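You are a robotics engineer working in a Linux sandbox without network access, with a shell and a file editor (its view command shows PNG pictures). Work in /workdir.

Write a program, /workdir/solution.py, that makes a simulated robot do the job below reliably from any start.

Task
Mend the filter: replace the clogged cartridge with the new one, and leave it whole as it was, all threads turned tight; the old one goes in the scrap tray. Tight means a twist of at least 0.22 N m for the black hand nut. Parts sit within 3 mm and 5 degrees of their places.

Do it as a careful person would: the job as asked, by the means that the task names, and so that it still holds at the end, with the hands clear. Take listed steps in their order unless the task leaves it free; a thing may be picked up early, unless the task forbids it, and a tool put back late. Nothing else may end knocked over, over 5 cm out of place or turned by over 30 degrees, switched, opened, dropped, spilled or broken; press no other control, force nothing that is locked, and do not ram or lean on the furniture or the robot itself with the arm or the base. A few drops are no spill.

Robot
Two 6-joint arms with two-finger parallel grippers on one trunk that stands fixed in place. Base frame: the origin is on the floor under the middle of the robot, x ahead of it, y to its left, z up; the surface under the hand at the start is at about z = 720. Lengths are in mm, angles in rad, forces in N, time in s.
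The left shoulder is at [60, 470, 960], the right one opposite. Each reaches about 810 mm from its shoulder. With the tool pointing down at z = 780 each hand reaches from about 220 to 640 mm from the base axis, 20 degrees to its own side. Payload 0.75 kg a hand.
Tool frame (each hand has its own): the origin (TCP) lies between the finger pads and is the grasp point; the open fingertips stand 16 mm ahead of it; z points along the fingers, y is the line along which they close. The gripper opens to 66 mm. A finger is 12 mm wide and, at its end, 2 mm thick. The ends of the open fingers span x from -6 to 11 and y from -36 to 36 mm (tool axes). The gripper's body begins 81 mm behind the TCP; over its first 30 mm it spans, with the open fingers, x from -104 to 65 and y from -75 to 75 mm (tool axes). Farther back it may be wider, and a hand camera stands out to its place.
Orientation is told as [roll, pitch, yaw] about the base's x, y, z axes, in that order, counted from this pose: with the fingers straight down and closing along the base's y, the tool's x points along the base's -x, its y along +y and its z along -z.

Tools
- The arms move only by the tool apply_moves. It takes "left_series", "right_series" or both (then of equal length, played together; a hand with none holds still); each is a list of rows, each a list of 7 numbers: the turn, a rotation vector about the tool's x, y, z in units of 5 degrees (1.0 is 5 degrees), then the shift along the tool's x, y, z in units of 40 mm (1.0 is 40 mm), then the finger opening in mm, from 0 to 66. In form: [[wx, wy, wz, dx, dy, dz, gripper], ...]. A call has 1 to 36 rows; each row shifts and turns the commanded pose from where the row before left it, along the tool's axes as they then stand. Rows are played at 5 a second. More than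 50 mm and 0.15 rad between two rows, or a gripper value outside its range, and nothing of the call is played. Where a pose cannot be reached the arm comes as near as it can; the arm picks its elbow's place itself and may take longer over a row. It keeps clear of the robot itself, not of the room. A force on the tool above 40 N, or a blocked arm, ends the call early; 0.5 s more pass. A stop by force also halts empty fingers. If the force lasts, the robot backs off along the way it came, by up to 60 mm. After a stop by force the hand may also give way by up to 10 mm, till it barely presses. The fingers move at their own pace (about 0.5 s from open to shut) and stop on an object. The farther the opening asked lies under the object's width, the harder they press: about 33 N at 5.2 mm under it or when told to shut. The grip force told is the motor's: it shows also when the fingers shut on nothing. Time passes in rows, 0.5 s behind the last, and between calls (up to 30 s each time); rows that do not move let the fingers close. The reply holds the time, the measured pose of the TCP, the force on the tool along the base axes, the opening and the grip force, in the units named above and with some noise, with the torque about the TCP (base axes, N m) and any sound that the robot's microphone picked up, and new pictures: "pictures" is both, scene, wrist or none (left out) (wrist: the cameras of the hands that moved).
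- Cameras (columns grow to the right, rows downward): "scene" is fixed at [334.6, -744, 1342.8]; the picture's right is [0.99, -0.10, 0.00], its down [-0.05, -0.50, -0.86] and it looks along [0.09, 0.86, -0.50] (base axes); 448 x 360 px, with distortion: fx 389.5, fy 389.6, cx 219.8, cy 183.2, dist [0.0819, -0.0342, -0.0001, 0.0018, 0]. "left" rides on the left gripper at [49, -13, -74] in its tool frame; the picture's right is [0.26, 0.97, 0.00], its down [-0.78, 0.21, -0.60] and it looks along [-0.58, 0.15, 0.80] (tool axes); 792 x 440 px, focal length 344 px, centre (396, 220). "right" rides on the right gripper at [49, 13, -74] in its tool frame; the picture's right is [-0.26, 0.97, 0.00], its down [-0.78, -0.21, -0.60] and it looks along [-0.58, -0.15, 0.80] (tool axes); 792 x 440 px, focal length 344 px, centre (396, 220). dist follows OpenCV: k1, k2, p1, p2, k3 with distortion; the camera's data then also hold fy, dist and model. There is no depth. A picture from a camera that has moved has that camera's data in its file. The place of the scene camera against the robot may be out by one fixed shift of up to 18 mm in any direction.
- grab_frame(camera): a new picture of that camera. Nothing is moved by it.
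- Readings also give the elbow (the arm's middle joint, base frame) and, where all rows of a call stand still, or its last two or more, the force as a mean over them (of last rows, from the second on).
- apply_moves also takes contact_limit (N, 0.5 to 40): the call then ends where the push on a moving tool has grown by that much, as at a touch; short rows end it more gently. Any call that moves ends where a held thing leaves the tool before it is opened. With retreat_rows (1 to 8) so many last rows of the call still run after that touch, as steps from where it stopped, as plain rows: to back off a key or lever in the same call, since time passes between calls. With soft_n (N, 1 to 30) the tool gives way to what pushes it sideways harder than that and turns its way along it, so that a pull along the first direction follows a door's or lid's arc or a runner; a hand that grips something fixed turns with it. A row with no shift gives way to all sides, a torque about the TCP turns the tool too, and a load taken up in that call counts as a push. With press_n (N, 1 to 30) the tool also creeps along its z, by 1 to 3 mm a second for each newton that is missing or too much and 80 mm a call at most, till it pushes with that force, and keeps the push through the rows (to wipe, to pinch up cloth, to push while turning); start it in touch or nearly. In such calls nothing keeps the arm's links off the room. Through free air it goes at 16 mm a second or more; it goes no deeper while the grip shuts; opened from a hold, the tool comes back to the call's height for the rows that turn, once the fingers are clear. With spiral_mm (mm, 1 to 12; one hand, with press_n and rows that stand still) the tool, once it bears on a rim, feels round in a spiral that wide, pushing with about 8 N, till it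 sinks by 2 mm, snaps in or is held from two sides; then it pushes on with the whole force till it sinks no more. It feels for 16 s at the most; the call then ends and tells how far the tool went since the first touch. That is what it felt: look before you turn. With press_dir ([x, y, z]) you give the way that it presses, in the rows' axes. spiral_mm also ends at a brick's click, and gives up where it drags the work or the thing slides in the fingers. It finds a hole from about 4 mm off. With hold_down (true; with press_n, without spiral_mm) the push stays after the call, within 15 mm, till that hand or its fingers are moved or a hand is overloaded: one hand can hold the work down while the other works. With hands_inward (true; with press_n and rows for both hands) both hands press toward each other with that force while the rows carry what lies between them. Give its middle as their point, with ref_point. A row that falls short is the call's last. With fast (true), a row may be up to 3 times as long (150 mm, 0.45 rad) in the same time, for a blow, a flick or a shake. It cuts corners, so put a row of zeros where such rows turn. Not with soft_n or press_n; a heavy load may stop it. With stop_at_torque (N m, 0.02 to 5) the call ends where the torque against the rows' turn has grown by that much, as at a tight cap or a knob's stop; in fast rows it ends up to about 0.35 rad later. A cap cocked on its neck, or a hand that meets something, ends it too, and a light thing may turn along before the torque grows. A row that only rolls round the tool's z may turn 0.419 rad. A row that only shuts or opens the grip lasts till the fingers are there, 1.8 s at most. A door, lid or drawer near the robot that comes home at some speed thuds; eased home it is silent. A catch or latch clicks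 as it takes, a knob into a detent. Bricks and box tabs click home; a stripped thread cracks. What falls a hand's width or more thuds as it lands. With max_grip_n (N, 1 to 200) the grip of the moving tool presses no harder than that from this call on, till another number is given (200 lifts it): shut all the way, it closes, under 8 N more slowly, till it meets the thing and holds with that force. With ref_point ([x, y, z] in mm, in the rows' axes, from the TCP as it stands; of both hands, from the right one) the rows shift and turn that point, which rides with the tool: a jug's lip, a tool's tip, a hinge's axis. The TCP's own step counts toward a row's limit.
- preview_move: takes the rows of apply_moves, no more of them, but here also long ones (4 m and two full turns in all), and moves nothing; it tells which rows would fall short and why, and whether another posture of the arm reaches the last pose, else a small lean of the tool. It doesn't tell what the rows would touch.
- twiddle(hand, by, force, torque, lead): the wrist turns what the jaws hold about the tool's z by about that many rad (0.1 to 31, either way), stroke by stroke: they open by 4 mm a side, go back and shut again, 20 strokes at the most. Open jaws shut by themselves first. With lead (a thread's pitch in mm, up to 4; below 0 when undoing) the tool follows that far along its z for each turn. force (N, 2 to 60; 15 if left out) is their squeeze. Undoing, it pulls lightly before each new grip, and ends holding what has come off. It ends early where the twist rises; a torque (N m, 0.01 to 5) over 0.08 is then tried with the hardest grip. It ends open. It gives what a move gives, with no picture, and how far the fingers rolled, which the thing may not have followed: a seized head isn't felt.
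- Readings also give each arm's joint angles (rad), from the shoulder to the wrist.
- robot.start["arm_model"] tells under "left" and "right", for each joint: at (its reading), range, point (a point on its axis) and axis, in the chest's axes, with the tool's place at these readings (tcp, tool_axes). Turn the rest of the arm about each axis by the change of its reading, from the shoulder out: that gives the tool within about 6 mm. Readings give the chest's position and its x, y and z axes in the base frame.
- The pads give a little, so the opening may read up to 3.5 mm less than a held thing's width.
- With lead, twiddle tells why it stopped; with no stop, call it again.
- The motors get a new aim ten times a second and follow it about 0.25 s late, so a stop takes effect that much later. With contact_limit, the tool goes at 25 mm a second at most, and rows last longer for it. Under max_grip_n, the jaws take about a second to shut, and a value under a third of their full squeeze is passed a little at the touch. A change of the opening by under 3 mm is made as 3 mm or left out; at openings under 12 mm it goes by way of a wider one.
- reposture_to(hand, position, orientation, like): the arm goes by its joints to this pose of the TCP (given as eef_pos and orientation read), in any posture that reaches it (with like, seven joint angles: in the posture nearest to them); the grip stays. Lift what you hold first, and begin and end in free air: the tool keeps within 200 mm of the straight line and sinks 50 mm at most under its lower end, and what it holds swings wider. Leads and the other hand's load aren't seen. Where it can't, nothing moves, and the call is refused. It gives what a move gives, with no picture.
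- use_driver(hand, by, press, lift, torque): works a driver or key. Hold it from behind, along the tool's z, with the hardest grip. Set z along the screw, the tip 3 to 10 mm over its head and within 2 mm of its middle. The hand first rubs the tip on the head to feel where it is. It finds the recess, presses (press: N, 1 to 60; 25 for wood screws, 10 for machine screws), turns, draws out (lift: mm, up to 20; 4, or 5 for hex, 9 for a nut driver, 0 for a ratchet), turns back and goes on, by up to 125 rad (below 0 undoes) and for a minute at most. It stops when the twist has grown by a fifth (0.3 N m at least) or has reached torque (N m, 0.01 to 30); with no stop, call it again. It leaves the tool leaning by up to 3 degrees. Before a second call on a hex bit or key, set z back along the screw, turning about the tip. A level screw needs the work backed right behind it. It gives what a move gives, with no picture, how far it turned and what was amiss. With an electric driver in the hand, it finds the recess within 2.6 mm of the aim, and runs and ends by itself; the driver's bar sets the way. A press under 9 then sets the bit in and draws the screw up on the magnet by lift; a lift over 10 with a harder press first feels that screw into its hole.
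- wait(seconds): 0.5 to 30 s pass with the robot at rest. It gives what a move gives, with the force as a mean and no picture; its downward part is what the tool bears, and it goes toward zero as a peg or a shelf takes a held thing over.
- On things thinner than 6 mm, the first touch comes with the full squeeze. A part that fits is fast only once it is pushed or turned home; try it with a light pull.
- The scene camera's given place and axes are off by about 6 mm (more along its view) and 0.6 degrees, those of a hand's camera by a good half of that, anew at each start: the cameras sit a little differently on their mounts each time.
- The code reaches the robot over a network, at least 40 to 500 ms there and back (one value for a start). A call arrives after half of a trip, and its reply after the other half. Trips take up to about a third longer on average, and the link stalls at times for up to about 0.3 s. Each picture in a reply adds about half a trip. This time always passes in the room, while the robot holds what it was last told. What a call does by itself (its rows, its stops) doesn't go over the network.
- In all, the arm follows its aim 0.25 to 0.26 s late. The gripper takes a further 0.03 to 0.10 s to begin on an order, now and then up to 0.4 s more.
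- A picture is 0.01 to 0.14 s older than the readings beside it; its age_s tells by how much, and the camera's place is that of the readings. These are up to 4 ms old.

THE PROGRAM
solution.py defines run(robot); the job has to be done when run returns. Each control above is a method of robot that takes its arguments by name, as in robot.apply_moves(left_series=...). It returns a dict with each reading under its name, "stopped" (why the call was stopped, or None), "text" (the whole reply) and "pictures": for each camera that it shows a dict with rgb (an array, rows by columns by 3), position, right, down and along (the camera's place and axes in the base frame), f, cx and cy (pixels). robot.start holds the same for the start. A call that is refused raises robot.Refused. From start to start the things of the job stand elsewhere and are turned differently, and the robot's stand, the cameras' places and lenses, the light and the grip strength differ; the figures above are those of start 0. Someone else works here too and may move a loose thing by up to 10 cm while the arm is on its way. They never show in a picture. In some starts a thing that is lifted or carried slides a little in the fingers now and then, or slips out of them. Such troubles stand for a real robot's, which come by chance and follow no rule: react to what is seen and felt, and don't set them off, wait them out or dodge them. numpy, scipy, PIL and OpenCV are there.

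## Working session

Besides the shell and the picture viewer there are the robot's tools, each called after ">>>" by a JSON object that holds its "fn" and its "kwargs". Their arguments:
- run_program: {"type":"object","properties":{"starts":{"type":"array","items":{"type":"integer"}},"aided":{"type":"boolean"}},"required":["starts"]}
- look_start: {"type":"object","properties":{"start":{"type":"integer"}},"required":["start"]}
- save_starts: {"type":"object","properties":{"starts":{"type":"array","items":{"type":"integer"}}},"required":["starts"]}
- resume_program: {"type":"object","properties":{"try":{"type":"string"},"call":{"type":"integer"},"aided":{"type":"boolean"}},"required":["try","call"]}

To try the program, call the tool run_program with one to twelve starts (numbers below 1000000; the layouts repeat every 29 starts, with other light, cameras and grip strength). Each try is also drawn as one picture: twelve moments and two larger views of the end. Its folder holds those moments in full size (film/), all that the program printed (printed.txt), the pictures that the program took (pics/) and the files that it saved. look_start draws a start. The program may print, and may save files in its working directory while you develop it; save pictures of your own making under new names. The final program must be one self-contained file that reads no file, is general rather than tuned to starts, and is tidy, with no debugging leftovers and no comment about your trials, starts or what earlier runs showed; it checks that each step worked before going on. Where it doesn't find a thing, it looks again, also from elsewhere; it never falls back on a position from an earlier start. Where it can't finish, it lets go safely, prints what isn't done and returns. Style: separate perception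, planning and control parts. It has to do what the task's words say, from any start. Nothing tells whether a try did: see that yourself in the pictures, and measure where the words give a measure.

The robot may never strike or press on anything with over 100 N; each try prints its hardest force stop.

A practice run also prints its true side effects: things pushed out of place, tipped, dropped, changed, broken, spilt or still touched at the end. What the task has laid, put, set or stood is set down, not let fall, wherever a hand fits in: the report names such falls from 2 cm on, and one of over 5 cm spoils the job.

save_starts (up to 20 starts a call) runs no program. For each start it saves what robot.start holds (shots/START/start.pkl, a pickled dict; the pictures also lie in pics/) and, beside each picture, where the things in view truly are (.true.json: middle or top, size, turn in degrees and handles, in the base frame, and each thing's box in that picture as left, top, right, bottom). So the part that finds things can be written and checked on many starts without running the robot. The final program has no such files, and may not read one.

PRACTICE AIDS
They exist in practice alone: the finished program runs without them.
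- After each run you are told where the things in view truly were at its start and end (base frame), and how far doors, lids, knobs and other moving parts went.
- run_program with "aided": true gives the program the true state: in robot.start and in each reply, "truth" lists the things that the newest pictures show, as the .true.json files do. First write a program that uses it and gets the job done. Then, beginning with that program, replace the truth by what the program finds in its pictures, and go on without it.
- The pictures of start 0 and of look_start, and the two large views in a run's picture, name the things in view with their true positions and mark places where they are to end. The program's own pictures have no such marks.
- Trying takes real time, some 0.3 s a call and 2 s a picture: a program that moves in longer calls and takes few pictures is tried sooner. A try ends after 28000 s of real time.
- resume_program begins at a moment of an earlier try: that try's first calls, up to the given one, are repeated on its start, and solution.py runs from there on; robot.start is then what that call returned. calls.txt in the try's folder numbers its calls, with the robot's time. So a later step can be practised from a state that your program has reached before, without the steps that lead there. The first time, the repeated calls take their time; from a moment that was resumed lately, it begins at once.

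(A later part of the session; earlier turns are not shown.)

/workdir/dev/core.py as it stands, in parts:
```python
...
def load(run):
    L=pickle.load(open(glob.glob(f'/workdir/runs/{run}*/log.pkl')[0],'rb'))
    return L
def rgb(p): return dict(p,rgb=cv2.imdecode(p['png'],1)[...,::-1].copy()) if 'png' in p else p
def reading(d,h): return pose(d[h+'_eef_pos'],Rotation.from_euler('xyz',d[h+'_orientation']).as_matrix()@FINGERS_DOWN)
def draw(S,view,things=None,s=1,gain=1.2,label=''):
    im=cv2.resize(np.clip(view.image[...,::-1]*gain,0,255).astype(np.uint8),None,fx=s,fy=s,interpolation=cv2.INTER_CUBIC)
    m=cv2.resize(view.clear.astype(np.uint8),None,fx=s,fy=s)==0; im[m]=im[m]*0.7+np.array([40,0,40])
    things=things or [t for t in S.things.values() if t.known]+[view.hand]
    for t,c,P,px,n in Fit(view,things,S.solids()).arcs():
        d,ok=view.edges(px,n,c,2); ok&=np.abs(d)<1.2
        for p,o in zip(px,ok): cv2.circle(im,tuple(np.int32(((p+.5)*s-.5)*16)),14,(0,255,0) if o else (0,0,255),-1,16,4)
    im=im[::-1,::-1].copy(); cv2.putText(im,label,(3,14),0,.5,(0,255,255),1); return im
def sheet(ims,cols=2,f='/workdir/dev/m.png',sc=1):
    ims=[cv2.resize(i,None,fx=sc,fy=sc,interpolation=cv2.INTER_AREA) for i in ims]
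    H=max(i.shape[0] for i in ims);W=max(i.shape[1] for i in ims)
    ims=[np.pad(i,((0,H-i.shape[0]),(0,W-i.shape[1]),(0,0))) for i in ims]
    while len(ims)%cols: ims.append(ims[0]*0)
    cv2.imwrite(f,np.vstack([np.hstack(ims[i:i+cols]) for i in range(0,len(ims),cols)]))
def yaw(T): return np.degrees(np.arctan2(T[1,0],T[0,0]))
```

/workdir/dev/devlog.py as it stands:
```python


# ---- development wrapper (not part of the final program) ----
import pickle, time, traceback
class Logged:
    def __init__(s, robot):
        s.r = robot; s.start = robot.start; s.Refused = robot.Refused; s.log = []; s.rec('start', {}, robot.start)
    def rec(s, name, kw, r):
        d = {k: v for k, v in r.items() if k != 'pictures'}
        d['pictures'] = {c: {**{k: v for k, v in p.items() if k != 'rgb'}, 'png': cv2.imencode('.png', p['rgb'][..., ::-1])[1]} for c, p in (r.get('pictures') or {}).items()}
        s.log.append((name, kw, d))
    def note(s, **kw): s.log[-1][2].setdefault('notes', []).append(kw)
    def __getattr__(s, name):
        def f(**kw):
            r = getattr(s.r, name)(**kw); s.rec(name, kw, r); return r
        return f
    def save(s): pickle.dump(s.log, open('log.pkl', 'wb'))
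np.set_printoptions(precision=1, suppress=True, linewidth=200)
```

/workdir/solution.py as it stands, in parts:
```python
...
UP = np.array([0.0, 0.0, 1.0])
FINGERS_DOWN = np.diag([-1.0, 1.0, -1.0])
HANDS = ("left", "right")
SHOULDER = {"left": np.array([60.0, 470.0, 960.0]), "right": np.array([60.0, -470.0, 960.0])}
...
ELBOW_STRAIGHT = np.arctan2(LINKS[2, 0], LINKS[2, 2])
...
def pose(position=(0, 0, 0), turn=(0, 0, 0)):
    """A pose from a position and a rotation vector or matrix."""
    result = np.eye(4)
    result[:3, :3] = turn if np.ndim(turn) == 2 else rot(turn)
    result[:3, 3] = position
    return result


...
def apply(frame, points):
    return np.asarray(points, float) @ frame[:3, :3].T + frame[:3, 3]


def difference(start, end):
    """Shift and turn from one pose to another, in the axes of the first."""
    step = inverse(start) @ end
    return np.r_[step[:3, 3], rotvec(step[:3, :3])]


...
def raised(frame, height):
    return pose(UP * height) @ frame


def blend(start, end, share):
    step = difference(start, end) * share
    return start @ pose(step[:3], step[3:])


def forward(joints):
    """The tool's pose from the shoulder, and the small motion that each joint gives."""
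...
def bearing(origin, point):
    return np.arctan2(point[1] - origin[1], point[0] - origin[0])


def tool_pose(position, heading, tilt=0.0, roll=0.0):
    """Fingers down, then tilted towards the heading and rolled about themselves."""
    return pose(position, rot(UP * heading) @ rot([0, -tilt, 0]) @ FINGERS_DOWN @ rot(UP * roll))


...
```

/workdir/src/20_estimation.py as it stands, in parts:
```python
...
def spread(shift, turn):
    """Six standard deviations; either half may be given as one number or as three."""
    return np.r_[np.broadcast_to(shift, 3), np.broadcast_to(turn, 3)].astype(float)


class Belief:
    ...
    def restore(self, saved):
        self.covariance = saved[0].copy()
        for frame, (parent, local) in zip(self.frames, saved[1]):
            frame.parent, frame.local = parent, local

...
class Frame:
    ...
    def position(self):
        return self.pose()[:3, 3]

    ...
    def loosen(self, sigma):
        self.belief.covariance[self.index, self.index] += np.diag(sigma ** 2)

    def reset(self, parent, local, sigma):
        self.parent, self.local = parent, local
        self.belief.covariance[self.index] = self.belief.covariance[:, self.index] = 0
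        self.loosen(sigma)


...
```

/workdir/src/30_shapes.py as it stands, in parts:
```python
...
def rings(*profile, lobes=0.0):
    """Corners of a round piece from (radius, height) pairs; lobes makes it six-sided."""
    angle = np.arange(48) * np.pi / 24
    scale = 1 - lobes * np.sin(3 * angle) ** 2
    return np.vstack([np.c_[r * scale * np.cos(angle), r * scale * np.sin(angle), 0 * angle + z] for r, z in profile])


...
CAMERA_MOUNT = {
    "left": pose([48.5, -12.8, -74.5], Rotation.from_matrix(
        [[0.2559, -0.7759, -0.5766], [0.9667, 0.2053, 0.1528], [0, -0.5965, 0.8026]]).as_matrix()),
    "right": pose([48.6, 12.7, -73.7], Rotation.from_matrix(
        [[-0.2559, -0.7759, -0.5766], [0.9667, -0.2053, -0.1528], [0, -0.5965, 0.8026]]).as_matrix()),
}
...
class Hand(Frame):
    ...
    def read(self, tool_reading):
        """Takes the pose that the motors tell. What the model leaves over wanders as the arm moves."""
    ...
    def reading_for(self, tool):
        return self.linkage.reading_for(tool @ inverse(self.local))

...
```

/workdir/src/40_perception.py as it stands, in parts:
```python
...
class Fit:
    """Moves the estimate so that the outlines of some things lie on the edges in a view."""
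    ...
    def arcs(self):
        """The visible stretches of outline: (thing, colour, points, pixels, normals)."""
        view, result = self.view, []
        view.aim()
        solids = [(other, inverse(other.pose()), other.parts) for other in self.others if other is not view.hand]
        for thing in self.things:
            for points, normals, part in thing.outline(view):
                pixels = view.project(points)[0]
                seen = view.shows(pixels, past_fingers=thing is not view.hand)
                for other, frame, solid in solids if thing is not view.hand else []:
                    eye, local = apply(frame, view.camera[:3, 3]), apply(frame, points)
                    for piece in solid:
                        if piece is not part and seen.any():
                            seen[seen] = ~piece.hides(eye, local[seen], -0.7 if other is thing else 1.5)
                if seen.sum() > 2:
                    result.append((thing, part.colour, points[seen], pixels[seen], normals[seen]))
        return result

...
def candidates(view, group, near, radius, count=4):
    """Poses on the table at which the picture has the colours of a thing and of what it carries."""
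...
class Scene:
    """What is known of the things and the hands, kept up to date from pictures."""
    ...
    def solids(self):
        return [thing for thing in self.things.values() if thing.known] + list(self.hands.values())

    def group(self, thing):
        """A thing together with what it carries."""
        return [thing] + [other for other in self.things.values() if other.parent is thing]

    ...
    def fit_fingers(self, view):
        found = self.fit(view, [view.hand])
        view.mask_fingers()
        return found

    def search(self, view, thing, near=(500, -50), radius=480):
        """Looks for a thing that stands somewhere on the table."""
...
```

View /workdir/dev/m.png

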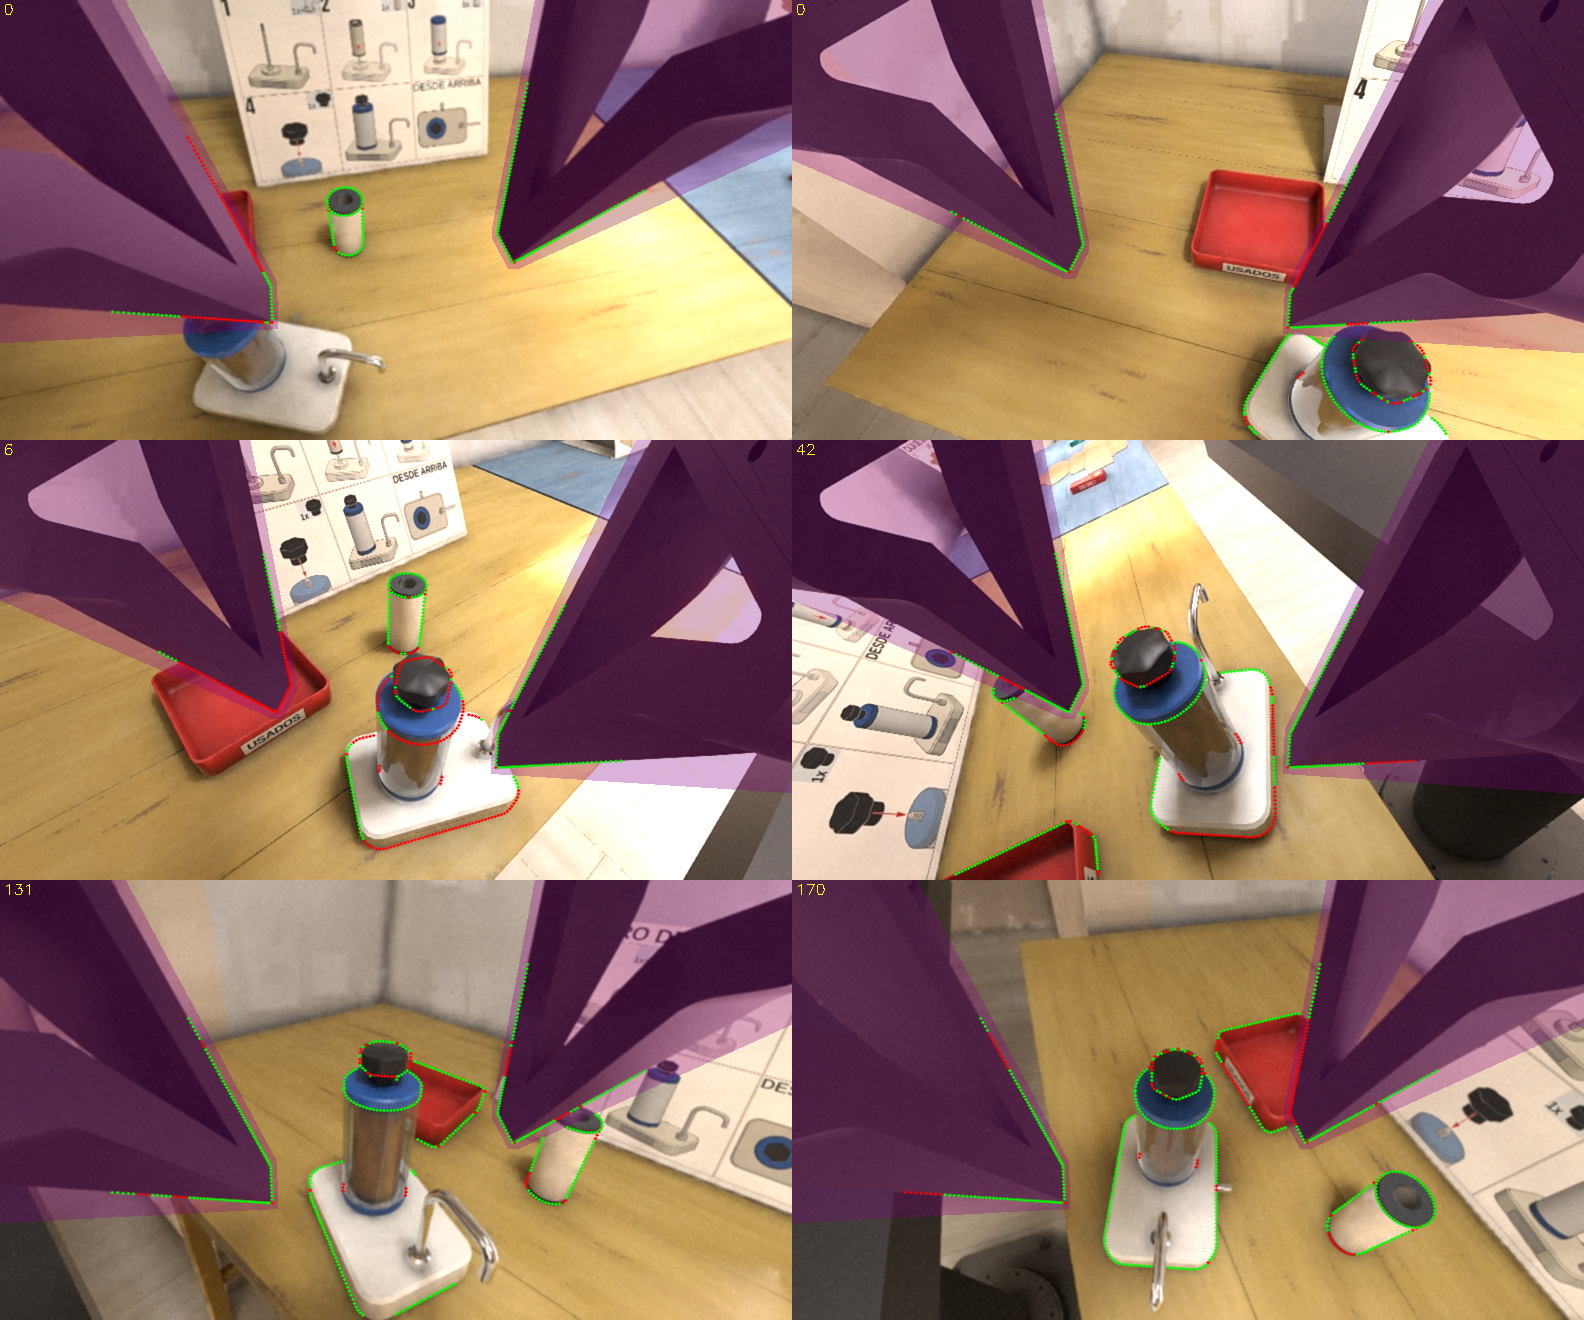

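```bash
cd /workdir; cat > src/50_control.py <<'E'


# ======================================================================================
# Control: soft joints with friction, driven to true poses
# ======================================================================================

def line(start, end, step=25.0, turn=0.12):
    """Poses along a straight way, without its start."""
    change = difference(start, end)
    count = int(max(np.linalg.norm(change[:3]) / step, np.linalg.norm(change[3:]) / turn)) + 1
    return [blend(start, end, (k + 1) / count) for k in range(count)]


class Arm:
    """Sends one arm its rows. The command leads the wanted angles by the joints' sag and friction."""

    def __init__(self, rig, side):
        self.rig, self.side, self.hand = rig, side, rig.scene.hands[side]
        self.friction = np.array([2.5, 11.5, 5.0, 2.8, 4.0, 2.2]) / 1000
        self.bias = np.zeros(6)
        self.opening = 66.0
        self.command, self.command_known = None, False

    def value(self, name):
        return self.rig.reply[f"{self.side}_{name}"]

    def tool_reading(self):
        turn = Rotation.from_euler("xyz", self.value("orientation")).as_matrix() @ FINGERS_DOWN
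        return pose(self.value("eef_pos"), turn)

    def sag(self, joints):
        tool, screws = forward(joints)
        levers = -(screws[2] + np.cross(screws[3:].T, apply(tool, UP * -110))[:, 2])
        return levers * [0, 38e-6, 0, 0, 60e-6, 0] + [0, 0, 0.009, 0, 0, 0] + self.bias

    def commanded(self, joints):
        return pose(SHOULDER[self.side]) @ forward(joints)[0]

    def synchronise(self):
        """Rows count from the commanded pose, which is not told: in free air, set it to a known one."""
        joints = self.hand.linkage.reading
        command = self.commanded(joints - self.sag(joints))
        orientation = Rotation.from_matrix(command[:3, :3] @ FINGERS_DOWN).as_euler("xyz")
        self.rig.call("reposture_to", hand=self.side, position=command[:3, 3].tolist(),
                      orientation=orientation.tolist(), like=list(self.value("joint angles")))
        self.command, self.command_known = command, True

    def play(self, commands, **options):
        """Plays commanded poses as rows. Returns why the robot stopped early, or None."""
        steps = [step for start, end in zip([self.command] + commands, commands) for step in line(start, end, 48, 0.148)]
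        for first in range(0, len(steps), 36):
            chunk = steps[first:first + 36]
            changes = [difference(start, end) for start, end in zip([self.command] + chunk, chunk)]
            rows = [np.r_[change[3:] / np.radians(5), change[:3] / 40, self.opening].round(6).tolist()
                    for change in changes]
            stopped = self.rig.call("apply_moves", **{self.side + "_series": rows}, **options)["stopped"]
            if stopped:
                self.command, self.command_known = self.tool_reading(), False
                return stopped
            self.command = chunk[-1]
        return None

    def follow(self, path, free=True, **options):
        """Moves the true tool through the poses, one in each row, and leaves the joints unstrained."""
        joints, strain, commands = self.hand.linkage.reading, np.zeros(6), []
        for tool in path:
            wanted = self.hand.reading_for(tool)
            strain = np.clip(strain + (wanted - joints) / 0.0008, -1, 1)
            joints, way = wanted, np.trunc(strain)
            commands.append(self.commanded(joints - self.sag(joints) + way * self.friction))
        rest = self.commanded(joints - self.sag(joints))
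        stopped = self.play(commands + commands[-1:] * 2 + [rest], **options)
        if free and not stopped:
            missed = np.clip(self.hand.linkage.reading - joints, -0.008, 0.008) * np.abs(way)
            self.bias += 0.15 * missed
            self.friction = np.maximum(self.friction - 0.05 * missed * way, 0.001)
        return stopped

    def move(self, tool, step=25.0, **options):
        return self.follow(line(self.hand.pose(), tool, step), **options)

    def error(self, tool, point=(0, 0, 0)):
        """How far a point of the tool is from where it would be at the given pose."""
        return apply(self.hand.pose(), point) - apply(tool, point)

    def settle(self, tool, sideways=0.8, upright=1.5, point=(0, 0, 0), tries=8):
        """Repeats a move until a point of the tool is within tolerance. Returns whether it is."""
        for attempt in range(tries + 1):
            error = self.error(tool, point)
            if np.hypot(*error[:2]) < sideways and abs(error[2]) < upright \
                    and np.linalg.norm(difference(self.hand.pose(), tool)[3:]) < 0.015:
                return True
            if attempt == tries or self.move(tool):
                return False

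    def relax(self):
        """Takes the push off whatever the tool touches."""
        joints = self.hand.linkage.reading
        return self.play([self.commanded(joints - self.sag(joints))])

    def fingers(self, opening, force=200):
        self.opening = float(opening)
        self.play([self.command] * 2, max_grip_n=force)
        return self.hand.gap


class Rig:
    """The robot: passes calls on and feeds their readings and pictures to the scene."""

    def __init__(self, robot):
        self.robot, self.scene, self.reply = robot, Scene(), robot.start
        self.arms = {side: Arm(self, side) for side in HANDS}
        self.take(robot.start)

    def take(self, reply):
        self.reply = reply
        for arm in self.arms.values():
            arm.hand.read(arm.tool_reading())
            arm.hand.gap = float(arm.value("finger_gap"))

    def call(self, name, **arguments):
        self.take(getattr(self.robot, name)(**arguments))
        return self.reply

    def view(self, arm):
        return self.scene.view(arm.side, self.robot.grab_frame(camera=arm.side)["pictures"][arm.side])
E
cat > src/60_planning.py <<'E'


# ======================================================================================
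# Planning: reach, clearance, viewpoints and ways
# ======================================================================================

JOINT_RANGE = np.array([[-2.9, -1.0, ELBOW_STRAIGHT + 0.27, -2.9, 0.3, -2.95], [2.9, 1.15, 2.6, 2.9, 2.13, 2.95]])


def reachable(hand, *tools):
    return all((JOINT_RANGE[0] < joints).all() and (joints < JOINT_RANGE[1]).all()
               for joints in map(hand.reading_for, tools))


def heading_to(hand, point):
    return bearing(SHOULDER[hand.name], point)


def looking_at(hand, point, distance, tilt, swing=0.0, roll=0.0):
    """A tool pose that shows a point in the open part of the picture, below and between the fingertips."""
    sight = CAMERA_MOUNT[hand.name][:3, :3] @ [0, -0.1, 1]
    tool = tool_pose((0, 0, 0), heading_to(hand, point) + swing, tilt, roll)
    return pose(point - apply(tool, CAMERA_MOUNT[hand.name][:3, 3] + sight * distance)) @ tool
E
cat > dev/x1.py <<'E'
def show(S,names):
    for n in names:
        t=S.things[n]; print('   ',n,t.position(),'yaw %.1f'%np.degrees(np.arctan2(t.pose()[1,0],t.pose()[0,0])))
def truth(rig,names):
    d=rig.robot.log[-1][2]
    for t in d.get('truth',[]):
        if any(n in t['name'] for n in names): print('      T',t['name'],t.get('centre'),t['yaw'],t.get('tilt'),t.get('foot_top_z'))
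def look(rig,arm,fing=False):
    S=rig.scene; v=rig.view(arm); o=[]
    if fing: o.append(S.fit_fingers(v))
    for name in ('base','tray','new cartridge'):
        t=S.things[name]
        if not t.known: o.append(('search',name,S.search(v,t,(480,-50),330)))
        else:
            f=Fit(v,S.group(t),S.solids()); r=f.run(.4); o.append('%s %s %d %.2f %.1f'%(name[:4],r,f.count,f.support,f.surprise))
    print(len(rig.robot.log)-1,arm.side,o)
def state(arm,tag=''):
    print(len(arm.rig.robot.log)-1,tag,'t',arm.rig.reply['clock'],arm.hand.position(),'F',arm.value('ft_force'),'T',arm.value('wrist_torque'),'gap',arm.hand.gap,'q5 %.3f'%arm.hand.linkage.reading[5],arm.rig.reply['stopped'] or '')
def survey(rig):
    S=rig.scene
    for a in rig.arms.values(): a.synchronise()
    for a,sg in ((rig.arms['left'],1),(rig.arms['right'],-1)): a.move(tool_pose([290,sg*270,1060],-sg*.6,.15))
    for a in rig.arms.values(): look(rig,a,True)
    for a in rig.arms.values():
        home=a.hand.pose(); c=S.things['base'].position()+UP*80
        for dist,tilt,sw,roll in ((350,.35,0,0),(290,.0,0,0),(300,.1,.5,0),(300,.1,-.5,0),(290,-.15,0,0)):
            T=looking_at(a.hand,c,dist,tilt,sw,roll)
            if reachable(a.hand,T): a.move(T); look(rig,a,True)
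            else: print('unreach')
        a.move(home)
    show(S,['base','tray','new cartridge'])
def explore(rig):
    S=rig.scene; survey(rig); a=rig.arms['right']; o=rig.arms['left']; base=S.things['base']; nut=S.things['nut']
    o.move(looking_at(o.hand,base.position()+UP*140,340,.42)); look(rig,o)
    def G(h,roll=0): p=base.position()+UP*(166+h); return tool_pose(p,heading_to(a.hand,p),0,roll)
    a.move(G(70)); look(rig,a); a.move(G(30)); a.settle(G(30)); look(rig,a)
    for r in (-2,2): a.move(G(30,r)); look(rig,a)
    a.move(G(30,2.6)); a.settle(G(20,2.6)); a.move(G(10,2.6)); print(a.settle(G(0,2.6),.5)); state(a); look(rig,a); look(rig,o); truth(rig,['nut','base'])
    for r in np.arange(0,1.1,.175):
        a.settle(G(0,2.6-r),.7); a.fingers(0,15); state(a,'roll %.2f'%r); a.fingers(50)
    look(rig,a); truth(rig,['nut','base'])
    h=0
    for k in range(10):
        a.settle(G(h,2.6),.6); a.fingers(0); state(a,'shut'); T=a.hand.pose()
        if k==0:
            for r in np.arange(1,14)*.03: a.follow([T@pose(turn=-UP*r)],free=False); state(a,'   r %.2f'%r)
        a.follow([raised(T@pose(turn=-UP*r),r*.2) for r in np.linspace(.4 if k==0 else .13,5.2,39)],free=False); state(a,'turned'); look(rig,o); truth(rig,['nut','base'])
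        T=a.hand.pose(); a.follow([raised(T,3)],free=False); state(a,'pull'); look(rig,o); truth(rig,['nut','base'])
        a.follow([T],free=False); a.relax(); a.fingers(50); h+=1.0
        base.loosen(spread((1,1,0),(0,0,.03))); nut.loosen(spread((0,0,1),(0,0,.5)))
        a.move(G(h,2.6)); look(rig,a); show(S,['base','nut'])
def run(robot):
    robot=Logged(robot)
    try: explore(Rig(robot))
    except Exception: traceback.print_exc()
    finally: robot.save()
E
python3 - <<'E'
s=open('/workdir/src/30_shapes.py').read()
s=s.replace("np.sin(3 * angle) ** 2","np.cos(3 * angle) ** 2")
open('/workdir/src/30_shapes.py','w').write(s)
s=open('/workdir/src/40_perception.py').read()
s=s.replace("-0.7 if other is thing else 1.5","-0.7 if other in self.things else 1.5")
open('/workdir/src/40_perception.py','w').write(s)
E
cat src/*.py dev/devlog.py dev/x1.py > solution.py; python3 -c "import solution"
```

```text
(no output)
```

>>> {"fn": "run_program", "kwargs": {"starts": [25], "aided": true}}

```text
start 25: the program ran to its end; ended at 587 s after 339 calls; force stops 12, the hardest at 60 N; side effects: none; picture: runs/012_start25/film.png
truly, at the start (base frame, mm): water filter base middle [388.0, -113.0, 797.0], turned -107.0 degrees; new cartridge middle [519.0, -47.0, 770.0], turned -173.0 degrees; clear filter housing middle [392.0, -69.0, 805.0], turned -107.0 degrees; black hand nut middle [392.0, -69.0, 877.0], turned -107.0 degrees; clogged cartridge middle [392.0, -69.0, 804.0], turned -107.0 degrees; filter scrap top [560.0, 140.0, 724.0], turned -87.0 degrees; scrap tray middle [560.0, 140.0, 737.0], turned -87.0 degrees
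truly, at the end (base frame, mm): water filter base middle [455.0, 168.0, 797.0], turned -100.0 degrees; new cartridge middle [519.0, -47.0, 770.0], turned -173.0 degrees; clear filter housing middle [453.0, 211.0, 805.0], turned -100.0 degrees; black hand nut middle [453.0, 211.0, 877.0], turned -101.0 degrees; clogged cartridge middle [453.0, 211.0, 804.0], turned -105.0 degrees; filter scrap top [584.0, 141.0, 724.0], turned -94.0 degrees; scrap tray middle [584.0, 141.0, 737.0], turned -94.0 degrees
0 0.0', 'tray None 0 0.00 0.0', 'new  None 0 0.00 0.0']
      T water filter base [444.0, 157.0, 797.0] -107.0 0 [720.0, 875.0]
      T black hand nut [447.0, 201.0, 877.0] -107.0 0 [864.0, 890.0]
280 pull t 512.4 [407.9 176.9 800. ] F [3.4, 8.4, 0.2] T [-0.2, 0.27, -0.07] gap 0.0 q5 -3.052 
281 left ['base False 54 0.00 0.0', 'tray None 0 0.00 0.0', 'new  None 0 0.00 0.0']
      T water filter base [444.0, 157.0, 797.0] -107.0 0 [720.0, 874.0]
      T black hand nut [447.0, 200.0, 877.0] -107.0 0 [864.0, 890.0]
286 right ['base None 0 0.00 0.0', 'tray None 0 0.00 0.0', 'new  None 0 0.00 0.0']
    base [341.6  91.1 720. ] yaw -76.0
    nut [341.6  91.1 864. ] yaw -76.0
303 shut t 540.9 [398.5 177.4 838. ] F [-3.6, -6.0, 3.5] T [0.31, -0.09, -0.08] gap 0.0 q5 -2.987 
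305 turned t 542.9 [399.5 176.7 838.3] F [-1.4, -1.8, 2.9] T [-0.06, 0.2, -0.05] gap 0.0 q5 -3.053 
306 left ['base False 72 0.00 0.0', 'tray None 0 0.00 0.0', 'new  None 0 0.00 0.0']
      T water filter base [455.0, 168.0, 797.0] -100.0 0 [720.0, 874.0]
      T black hand nut [453.0, 211.0, 877.0] -101.0 0 [864.0, 890.0]
307 pull t 544.6 [399.3 176.8 837.9] F [-1.2, -2.3, 2.6] T [0.13, 0.04, -0.07] gap 0.0 q5 -3.053 
308 left ['base False 72 0.00 0.0', 'tray None 0 0.00 0.0', 'new  None 0 0.00 0.0']
      T water filter base [455.0, 168.0, 797.0] -100.0 0 [720.0, 874.0]
      T black hand nut [453.0, 211.0, 877.0] -101.0 0 [864.0, 890.0]
313 right ['base None 0 0.00 0.0', 'tray None 0 0.00 0.0', 'new  None 0 0.00 0.0']
    base [341.6  91.1 720. ] yaw -76.0
    nut [341.6  91.1 864. ] yaw -76.0
329 shut t 575.2 [399.2  82.4 893.4] F [-3.0, -9.2, 5.8] T [-0.03, 0.15, 0.03] gap 0.0 q5 -2.903 
331 turned t 578.1 [371.2 100.4 912.4] F [-1.8, -3.3, 1.7] T [0.08, -0.1, 0.1] gap 0.0 q5 -3.057 
332 left ['base False 198 0.02 0.3', 'tray False 44 0.11 0.2', 'new  True 31 0.42 0.3']
      T water filter base [455.0, 168.0, 797.0] -100.0 0 [720.0, 874.0]
      T black hand nut [453.0, 211.0, 877.0] -101.0 0 [864.0, 890.0]
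333 pull t 580.0 [371.3 100.4 912.4] F [-2.0, -4.2, 2.4] T [0.08, -0.06, 0.03] gap 0.0 q5 -3.057 
334 left ['base False 199 0.03 0.2', 'tray False 44 0.11 0.2', 'new  True 31 0.42 0.3']
      T water filter base [455.0, 168.0, 797.0] -100.0 0 [720.0, 874.0]
      T black hand nut [453.0, 211.0, 877.0] -101.0 0 [864.0, 890.0]
339 right ['base False 171 0.00 0.0', 'tray None 0 0.00 0.0', 'new  None 0 0.00 0.0']
    base [341.8  91.1 720. ] yaw -76.0
    nut [341.8  91.1 864. ] yaw -76.0
```

```bash
cd /workdir; head -75 runs/012_start25/printed.txt | cut -c1-230; grep -n -i "stop" runs/012_start25/calls.txt | head -8 | cut -c1-250
```

```text
5 left [True, ('search', 'base', False), ('search', 'tray', np.True_), ('search', 'new cartridge', np.True_)]
6 right [True, ('search', 'base', False), 'tray True 28 1.00 1.2', 'new  True 62 0.92 1.3']
unreach
unreach
unreach
unreach
unreach
unreach
unreach
unreach
unreach
unreach
    base [0. 0. 0.] yaw 0.0
    tray [561.3 140.8 720. ] yaw 93.5
    new cartridge [521.4 -46.5 720. ] yaw 0.8
11 left [('search', 'base', False), 'tray True 44 0.98 0.6', 'new  True 72 0.56 1.2']
14 right [('search', 'base', False), 'tray True 95 0.58 1.6', 'new  True 79 0.51 1.0']
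33 right [('search', 'base', False), 'tray True 60 0.57 0.7', 'new  False 54 0.39 0.8']
36 right [('search', 'base', False), 'tray None 0 0.00 0.0', 'new  None 0 0.00 0.0']
39 right [('search', 'base', False), 'tray None 0 0.00 0.0', 'new  None 0 0.00 0.0']
False
72  t 231.1 [ 372.5 -101.7  781.9] F [4.0, 0.7, -1.4] T [0.58, -0.1, -0.06] gap 65.9 q5 -2.901 stopped in row 35 (right hand): the force on the tool passed its limit at 41 N (the readings are from after the stop); the commanded po
73 right [('search', 'base', False), 'tray None 0 0.00 0.0', 'new  None 0 0.00 0.0']
74 left [('search', 'base', False), 'tray True 43 1.00 0.3', 'new  True 72 0.58 1.0']
      T water filter base [385.0, -111.0, 799.0] -109.0 1 [720.0, 878.0]
      T black hand nut [391.0, -66.0, 878.0] -109.0 1 [865.0, 891.0]
76 roll 0.00 t 244.5 [374.2 -90.  782.3] F [-1.9, -0.1, 5.5] T [0.74, 0.37, 0.47] gap 49.1 q5 -2.885 
79 roll 0.17 t 252.9 [377.1 -90.8 778.4] F [-1.3, -1.4, 0.1] T [-0.12, 0.04, 0.08] gap 0.0 q5 -2.883 
82 roll 0.35 t 257.5 [378.2 -80.5 776.2] F [0.2, 0.1, 2.1] T [0.32, 0.14, 0.01] gap 37.8 q5 -2.859 
85 roll 0.52 t 262.1 [377.1 -66.3 775.7] F [2.8, 6.3, 2.7] T [-0.59, 0.4, 0.18] gap 43.3 q5 -2.935 
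88 roll 0.70 t 265.9 [380.2 -57.9 775.4] F [3.2, 5.3, -0.2] T [-0.22, 0.19, 0.11] gap 49.6 q5 -2.992 
91 roll 0.88 t 270.2 [383.9 -49.  774.8] F [1.0, 1.8, -1.9] T [0.23, 0.0, 0.12] gap 52.1 q5 -3.044 
94 roll 1.05 t 273.8 [386.6 -44.  774.5] F [0.4, 3.1, -0.9] T [0.1, -0.66, -0.04] gap 53.5 q5 -3.075 
96 right [('search', 'base', False), 'tray None 0 0.00 0.0', 'new  None 0 0.00 0.0']
      T water filter base [381.0, -62.0, 797.0] -120.0 0 [720.0, 874.0]
      T black hand nut [395.0, -21.0, 877.0] -120.0 0 [864.0, 890.0]
98 shut t 278.7 [387.6 -42.  774. ] F [0.2, 3.3, -0.9] T [0.1, -0.68, -0.08] gap 53.5 q5 -3.091 
99    r 0.03 t 280.3 [386.5 -34.5 774.3] F [-6.9, -15.2, 2.7] T [0.15, -0.22, -0.13] gap 52.9 q5 -3.027 
100    r 0.06 t 281.8 [386.1 -33.5 774.7] F [-6.3, -10.6, 3.0] T [-0.16, 0.21, -0.11] gap 52.5 q5 -3.063 
101    r 0.09 t 283.9 [386.3 -33.3 774.9] F [-6.4, -13.3, 2.3] T [0.32, 0.04, -0.14] gap 51.7 q5 -3.030 
102    r 0.12 t 285.6 [385.3 -32.  775.2] F [-5.9, -11.3, 1.4] T [0.35, -0.01, 0.03] gap 51.2 q5 -3.031 
103    r 0.15 t 287.1 [384.1 -30.7 775.4] F [-3.3, -9.6, 3.5] T [-0.51, 0.92, -0.03] gap 51.0 q5 -3.048 
104    r 0.18 t 288.1 [383.9 -30.4 775.5] F [-2.8, -9.0, 2.8] T [-0.17, 0.52, -0.02] gap 51.0 q5 -3.036 
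105    r 0.21 t 289.7 [382.5 -28.6 776.1] F [-6.1, -11.4, 3.8] T [-0.23, 0.54, -0.03] gap 50.8 q5 -3.048 
106    r 0.24 t 291.3 [382.1 -28.3 776.3] F [-7.8, -15.4, 5.3] T [0.49, 0.16, -0.12] gap 50.8 q5 -3.029 
107    r 0.27 t 292.9 [381.9 -28.  776.6] F [-1.5, -5.2, 5.0] T [-0.6, 0.8, -0.16] gap 50.4 q5 -3.041 
108    r 0.30 t 294.4 [381.2 -27.5 776.9] F [-7.4, -12.2, 2.6] T [0.29, -0.04, -0.09] gap 50.0 q5 -3.051 
109    r 0.33 t 296.0 [381.1 -27.3 776.9] F [-4.8, -7.8, 2.6] T [-0.01, 0.26, -0.12] gap 49.6 q5 -3.049 
110    r 0.36 t 297.5 [378.8 -25.4 777.5] F [-6.7, -11.9, 4.2] T [0.1, 0.29, -0.1] gap 49.6 q5 -3.059 
111    r 0.39 t 298.5 [378.8 -25.3 777.5] F [-6.4, -11.1, 3.9] T [0.32, 0.25, 0.04] gap 49.6 q5 -3.058 
112 turned t 300.9 [383.1 -30.1 782.4] F [-1.6, -4.6, 4.2] T [0.45, 0.76, 0.42] gap 0.8 q5 -3.034 stopped in row 4 (right hand): the held thing left the tool; the commanded pose is now the measured one
113 left [('search', 'base', False), 'tray True 44 1.00 0.3', 'new  True 72 0.61 0.6']
      T water filter base [375.0, -25.0, 801.0] -108.0 5 [719.0, 882.0]
      T black hand nut [374.0, 20.0, 880.0] -108.0 5 [865.0, 894.0]
114 pull t 305.6 [375.6 -15.8 786. ] F [-7.6, -13.9, 2.2] T [0.16, 0.12, 0.18] gap 0.0 q5 -3.066 
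115 left [('search', 'base', False), 'tray True 44 1.00 0.3', 'new  True 72 0.53 0.5']
      T water filter base [368.0, -11.0, 805.0] -106.0 10 [718.0, 891.0]
      T black hand nut [358.0, 36.0, 882.0] -106.0 10 [866.0, 898.0]
120 right [('search', 'base', False), 'tray None 0 0.00 0.0', 'new  False 36 0.00 0.0']
    base [0. 0. 0.] yaw 0.0
    nut [  0.   0. 144.] yaw 0.0
122 shut t 318.7 [379.9  11.7 785. ] F [-0.2, -2.5, 9.0] T [-0.98, 1.14, 0.01] gap 4.6 q5 -2.830 
124 turned t 321.7 [367.7  34.9 793.3] F [-0.7, 1.1, 4.0] T [-0.04, 0.56, -0.21] gap 0.0 q5 -3.048 
125 left [('search', 'base', False), 'tray True 44 0.91 0.3', 'new  True 72 0.40 0.6']
      T water filter base [357.0, 41.0, 813.0] -85.0 25 [718.0, 908.0]
      T black hand nut [311.0, 80.0, 881.0] -85.0 25 [861.0, 901.0]
126 pull t 329.2 [351.8  26.1 791.8] F [6.4, 4.6, 1.7] T [1.19, 0.36, -0.48] gap 2.1 q5 -3.007 
127 left [('search', 'base', False), 'tray True 44 1.00 0.3', 'new  True 72 0.43 0.4']
      T water filter base [328.0, 40.0, 823.0] -54.0 45 [716.0, 931.0]
      T black hand nut [250.0, 43.0, 869.0] -54.0 45 [844.0, 893.0]
132 right [('search', 'base', np.True_), 'tray True 39 0.95 0.9', 'new  None 0 0.00 0.0']
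    base [341.6  91.1 720. ] yaw -76.0
    nut [341.6  91.1 864. ] yaw -76.0
148 shut t 360.6 [349.8  86.1 760.7] F [-1.2, -3.0, 3.2] T [-0.24, 0.1, 0.09] gap 0.0 q5 -3.072 
150 turned t 362.6 [349.9  86.2 760.8] F [-0.6, -3.3, 1.8] T [-0.19, 0.06, 0.08] gap 0.0 q5 -3.079 
```

View /workdir/runs/012_start25/film.png

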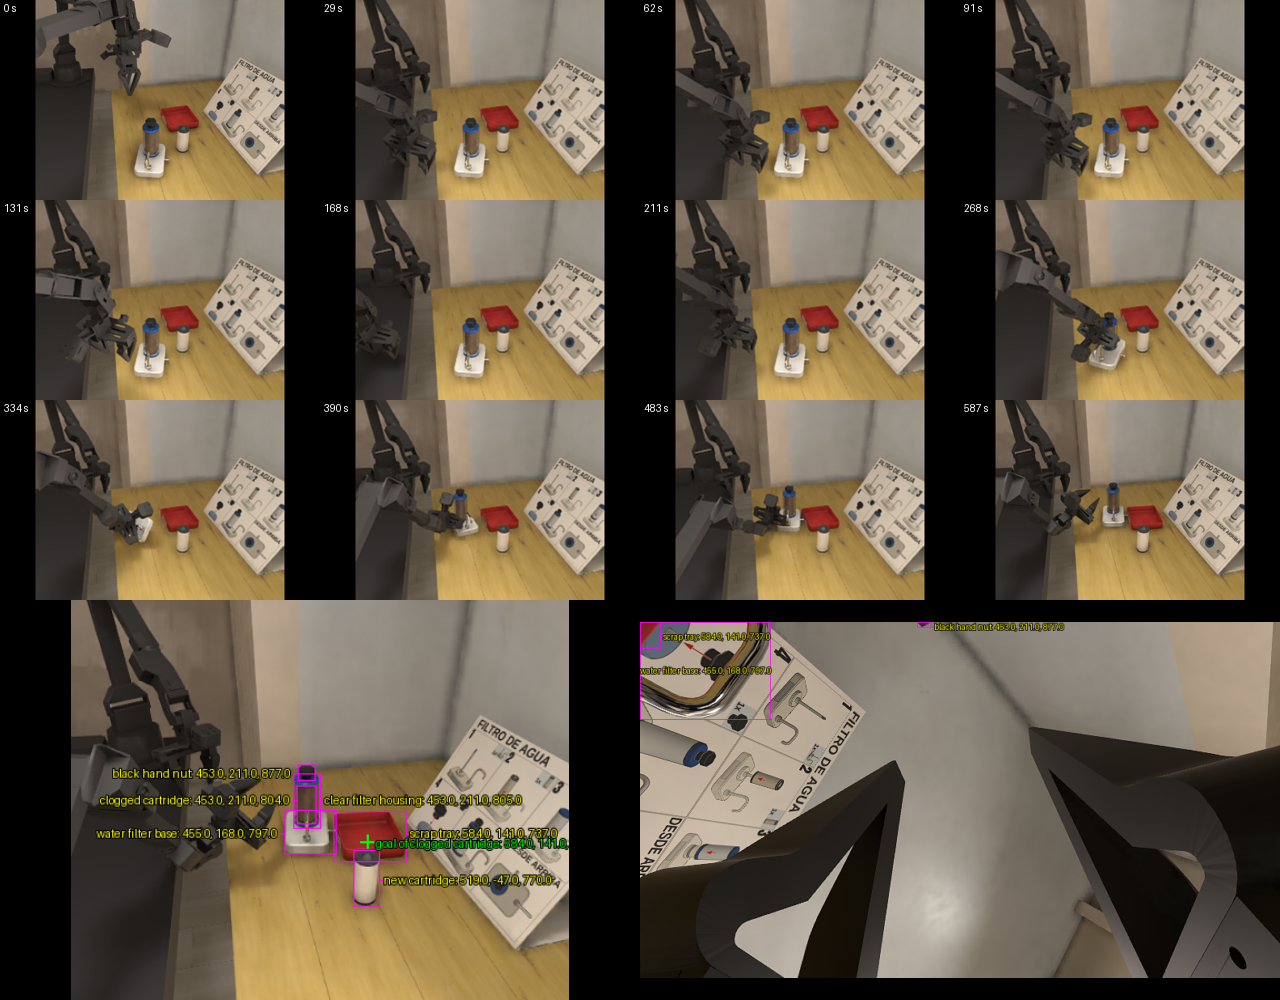

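```bash
cd /workdir; cat > dev/t2.py <<'E'
exec(open('/workdir/dev/core.py').read())
L=load(sys.argv[1]); ims=[]
for i in map(int,sys.argv[2:]):
    S=Scene(); d=L[i][2]
    for c,p in d['pictures'].items():
        if c=='scene': continue
        v=S.view(c,rgb(p)); S.fit_fingers(v); t=S.things['base']; g=S.group(t)
        for m in g: m.known=True
        C=candidates(v,g,(480,-50),330); print(i,c,len(C)); sv=S.belief.save()
        for k,c_ in enumerate(C):
            t.reset(None,c_,S.ON_TABLE*spread(40,.3)); f=Fit(v,g,S.solids()); r=f.run(.0,20); print('  ',c_[:3,3],yaw(c_),r,f.count,f.support,f.surprise,t.position(),yaw(t.pose()))
            if k==0: ims.append(draw(S,v))
            S.belief.restore(sv); v.aim()
        if not C: ims.append(draw(S,v,[v.hand]))
        pal=np.array([[40,170,200],[255,255,255],[0,0,0],[255,80,0],[0,0,255],[20,60,120]])
        ims.append(np.uint8(np.einsum('kij,kc->ijc',np.array([v.maps[k] for k in COLOURS]),pal))[::-1,::-1])
sheet(ims)
E
python3 dev/t2.py 012 5 6
```

```text
5 left 4
   [717. 264. 720.] 29.999999999999996 True 58 0.1206896551724138 0.3325718551639842 [706.9 266.3 720. ] 31.20147932721739
   [192. -58. 720.] 59.99999999999999 True 58 0.034482758620689655 0.24508945246411337 [191.3 -64.5 720. ] 58.72091607663432
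   [682. 271. 720.] 135.0 True 62 0.11290322580645161 0.7557024669329026 [690.8 265.2 720. ] 145.69092207994487
   [626. 271. 720.] -30.00000000000003 True 69 0.15942028985507245 0.9098015274607463 [645.3 270.4 720. ] -26.249496161597456
6 right 4
   [220. -16. 720.] 165.0 True 149 0.053691275167785234 0.8830094399776369 [224. -10. 720.] 177.7081556346343
   [213.  19. 720.] -75.00000000000003 True 140 0.04285714285714286 0.3921266955970077 [221.4  19.7 720. ] -70.77318131713105
   [353. -93. 720.] 14.999999999999998 True 105 0.10476190476190476 1.1586129712890048 [361.8 -72.  720. ] 22.524245994874793
   [696. 257. 720.] -75.00000000000003 True 77 0.15584415584415584 1.4488567708347861 [722.3 276.4 720. ] -63.65921390552127
```

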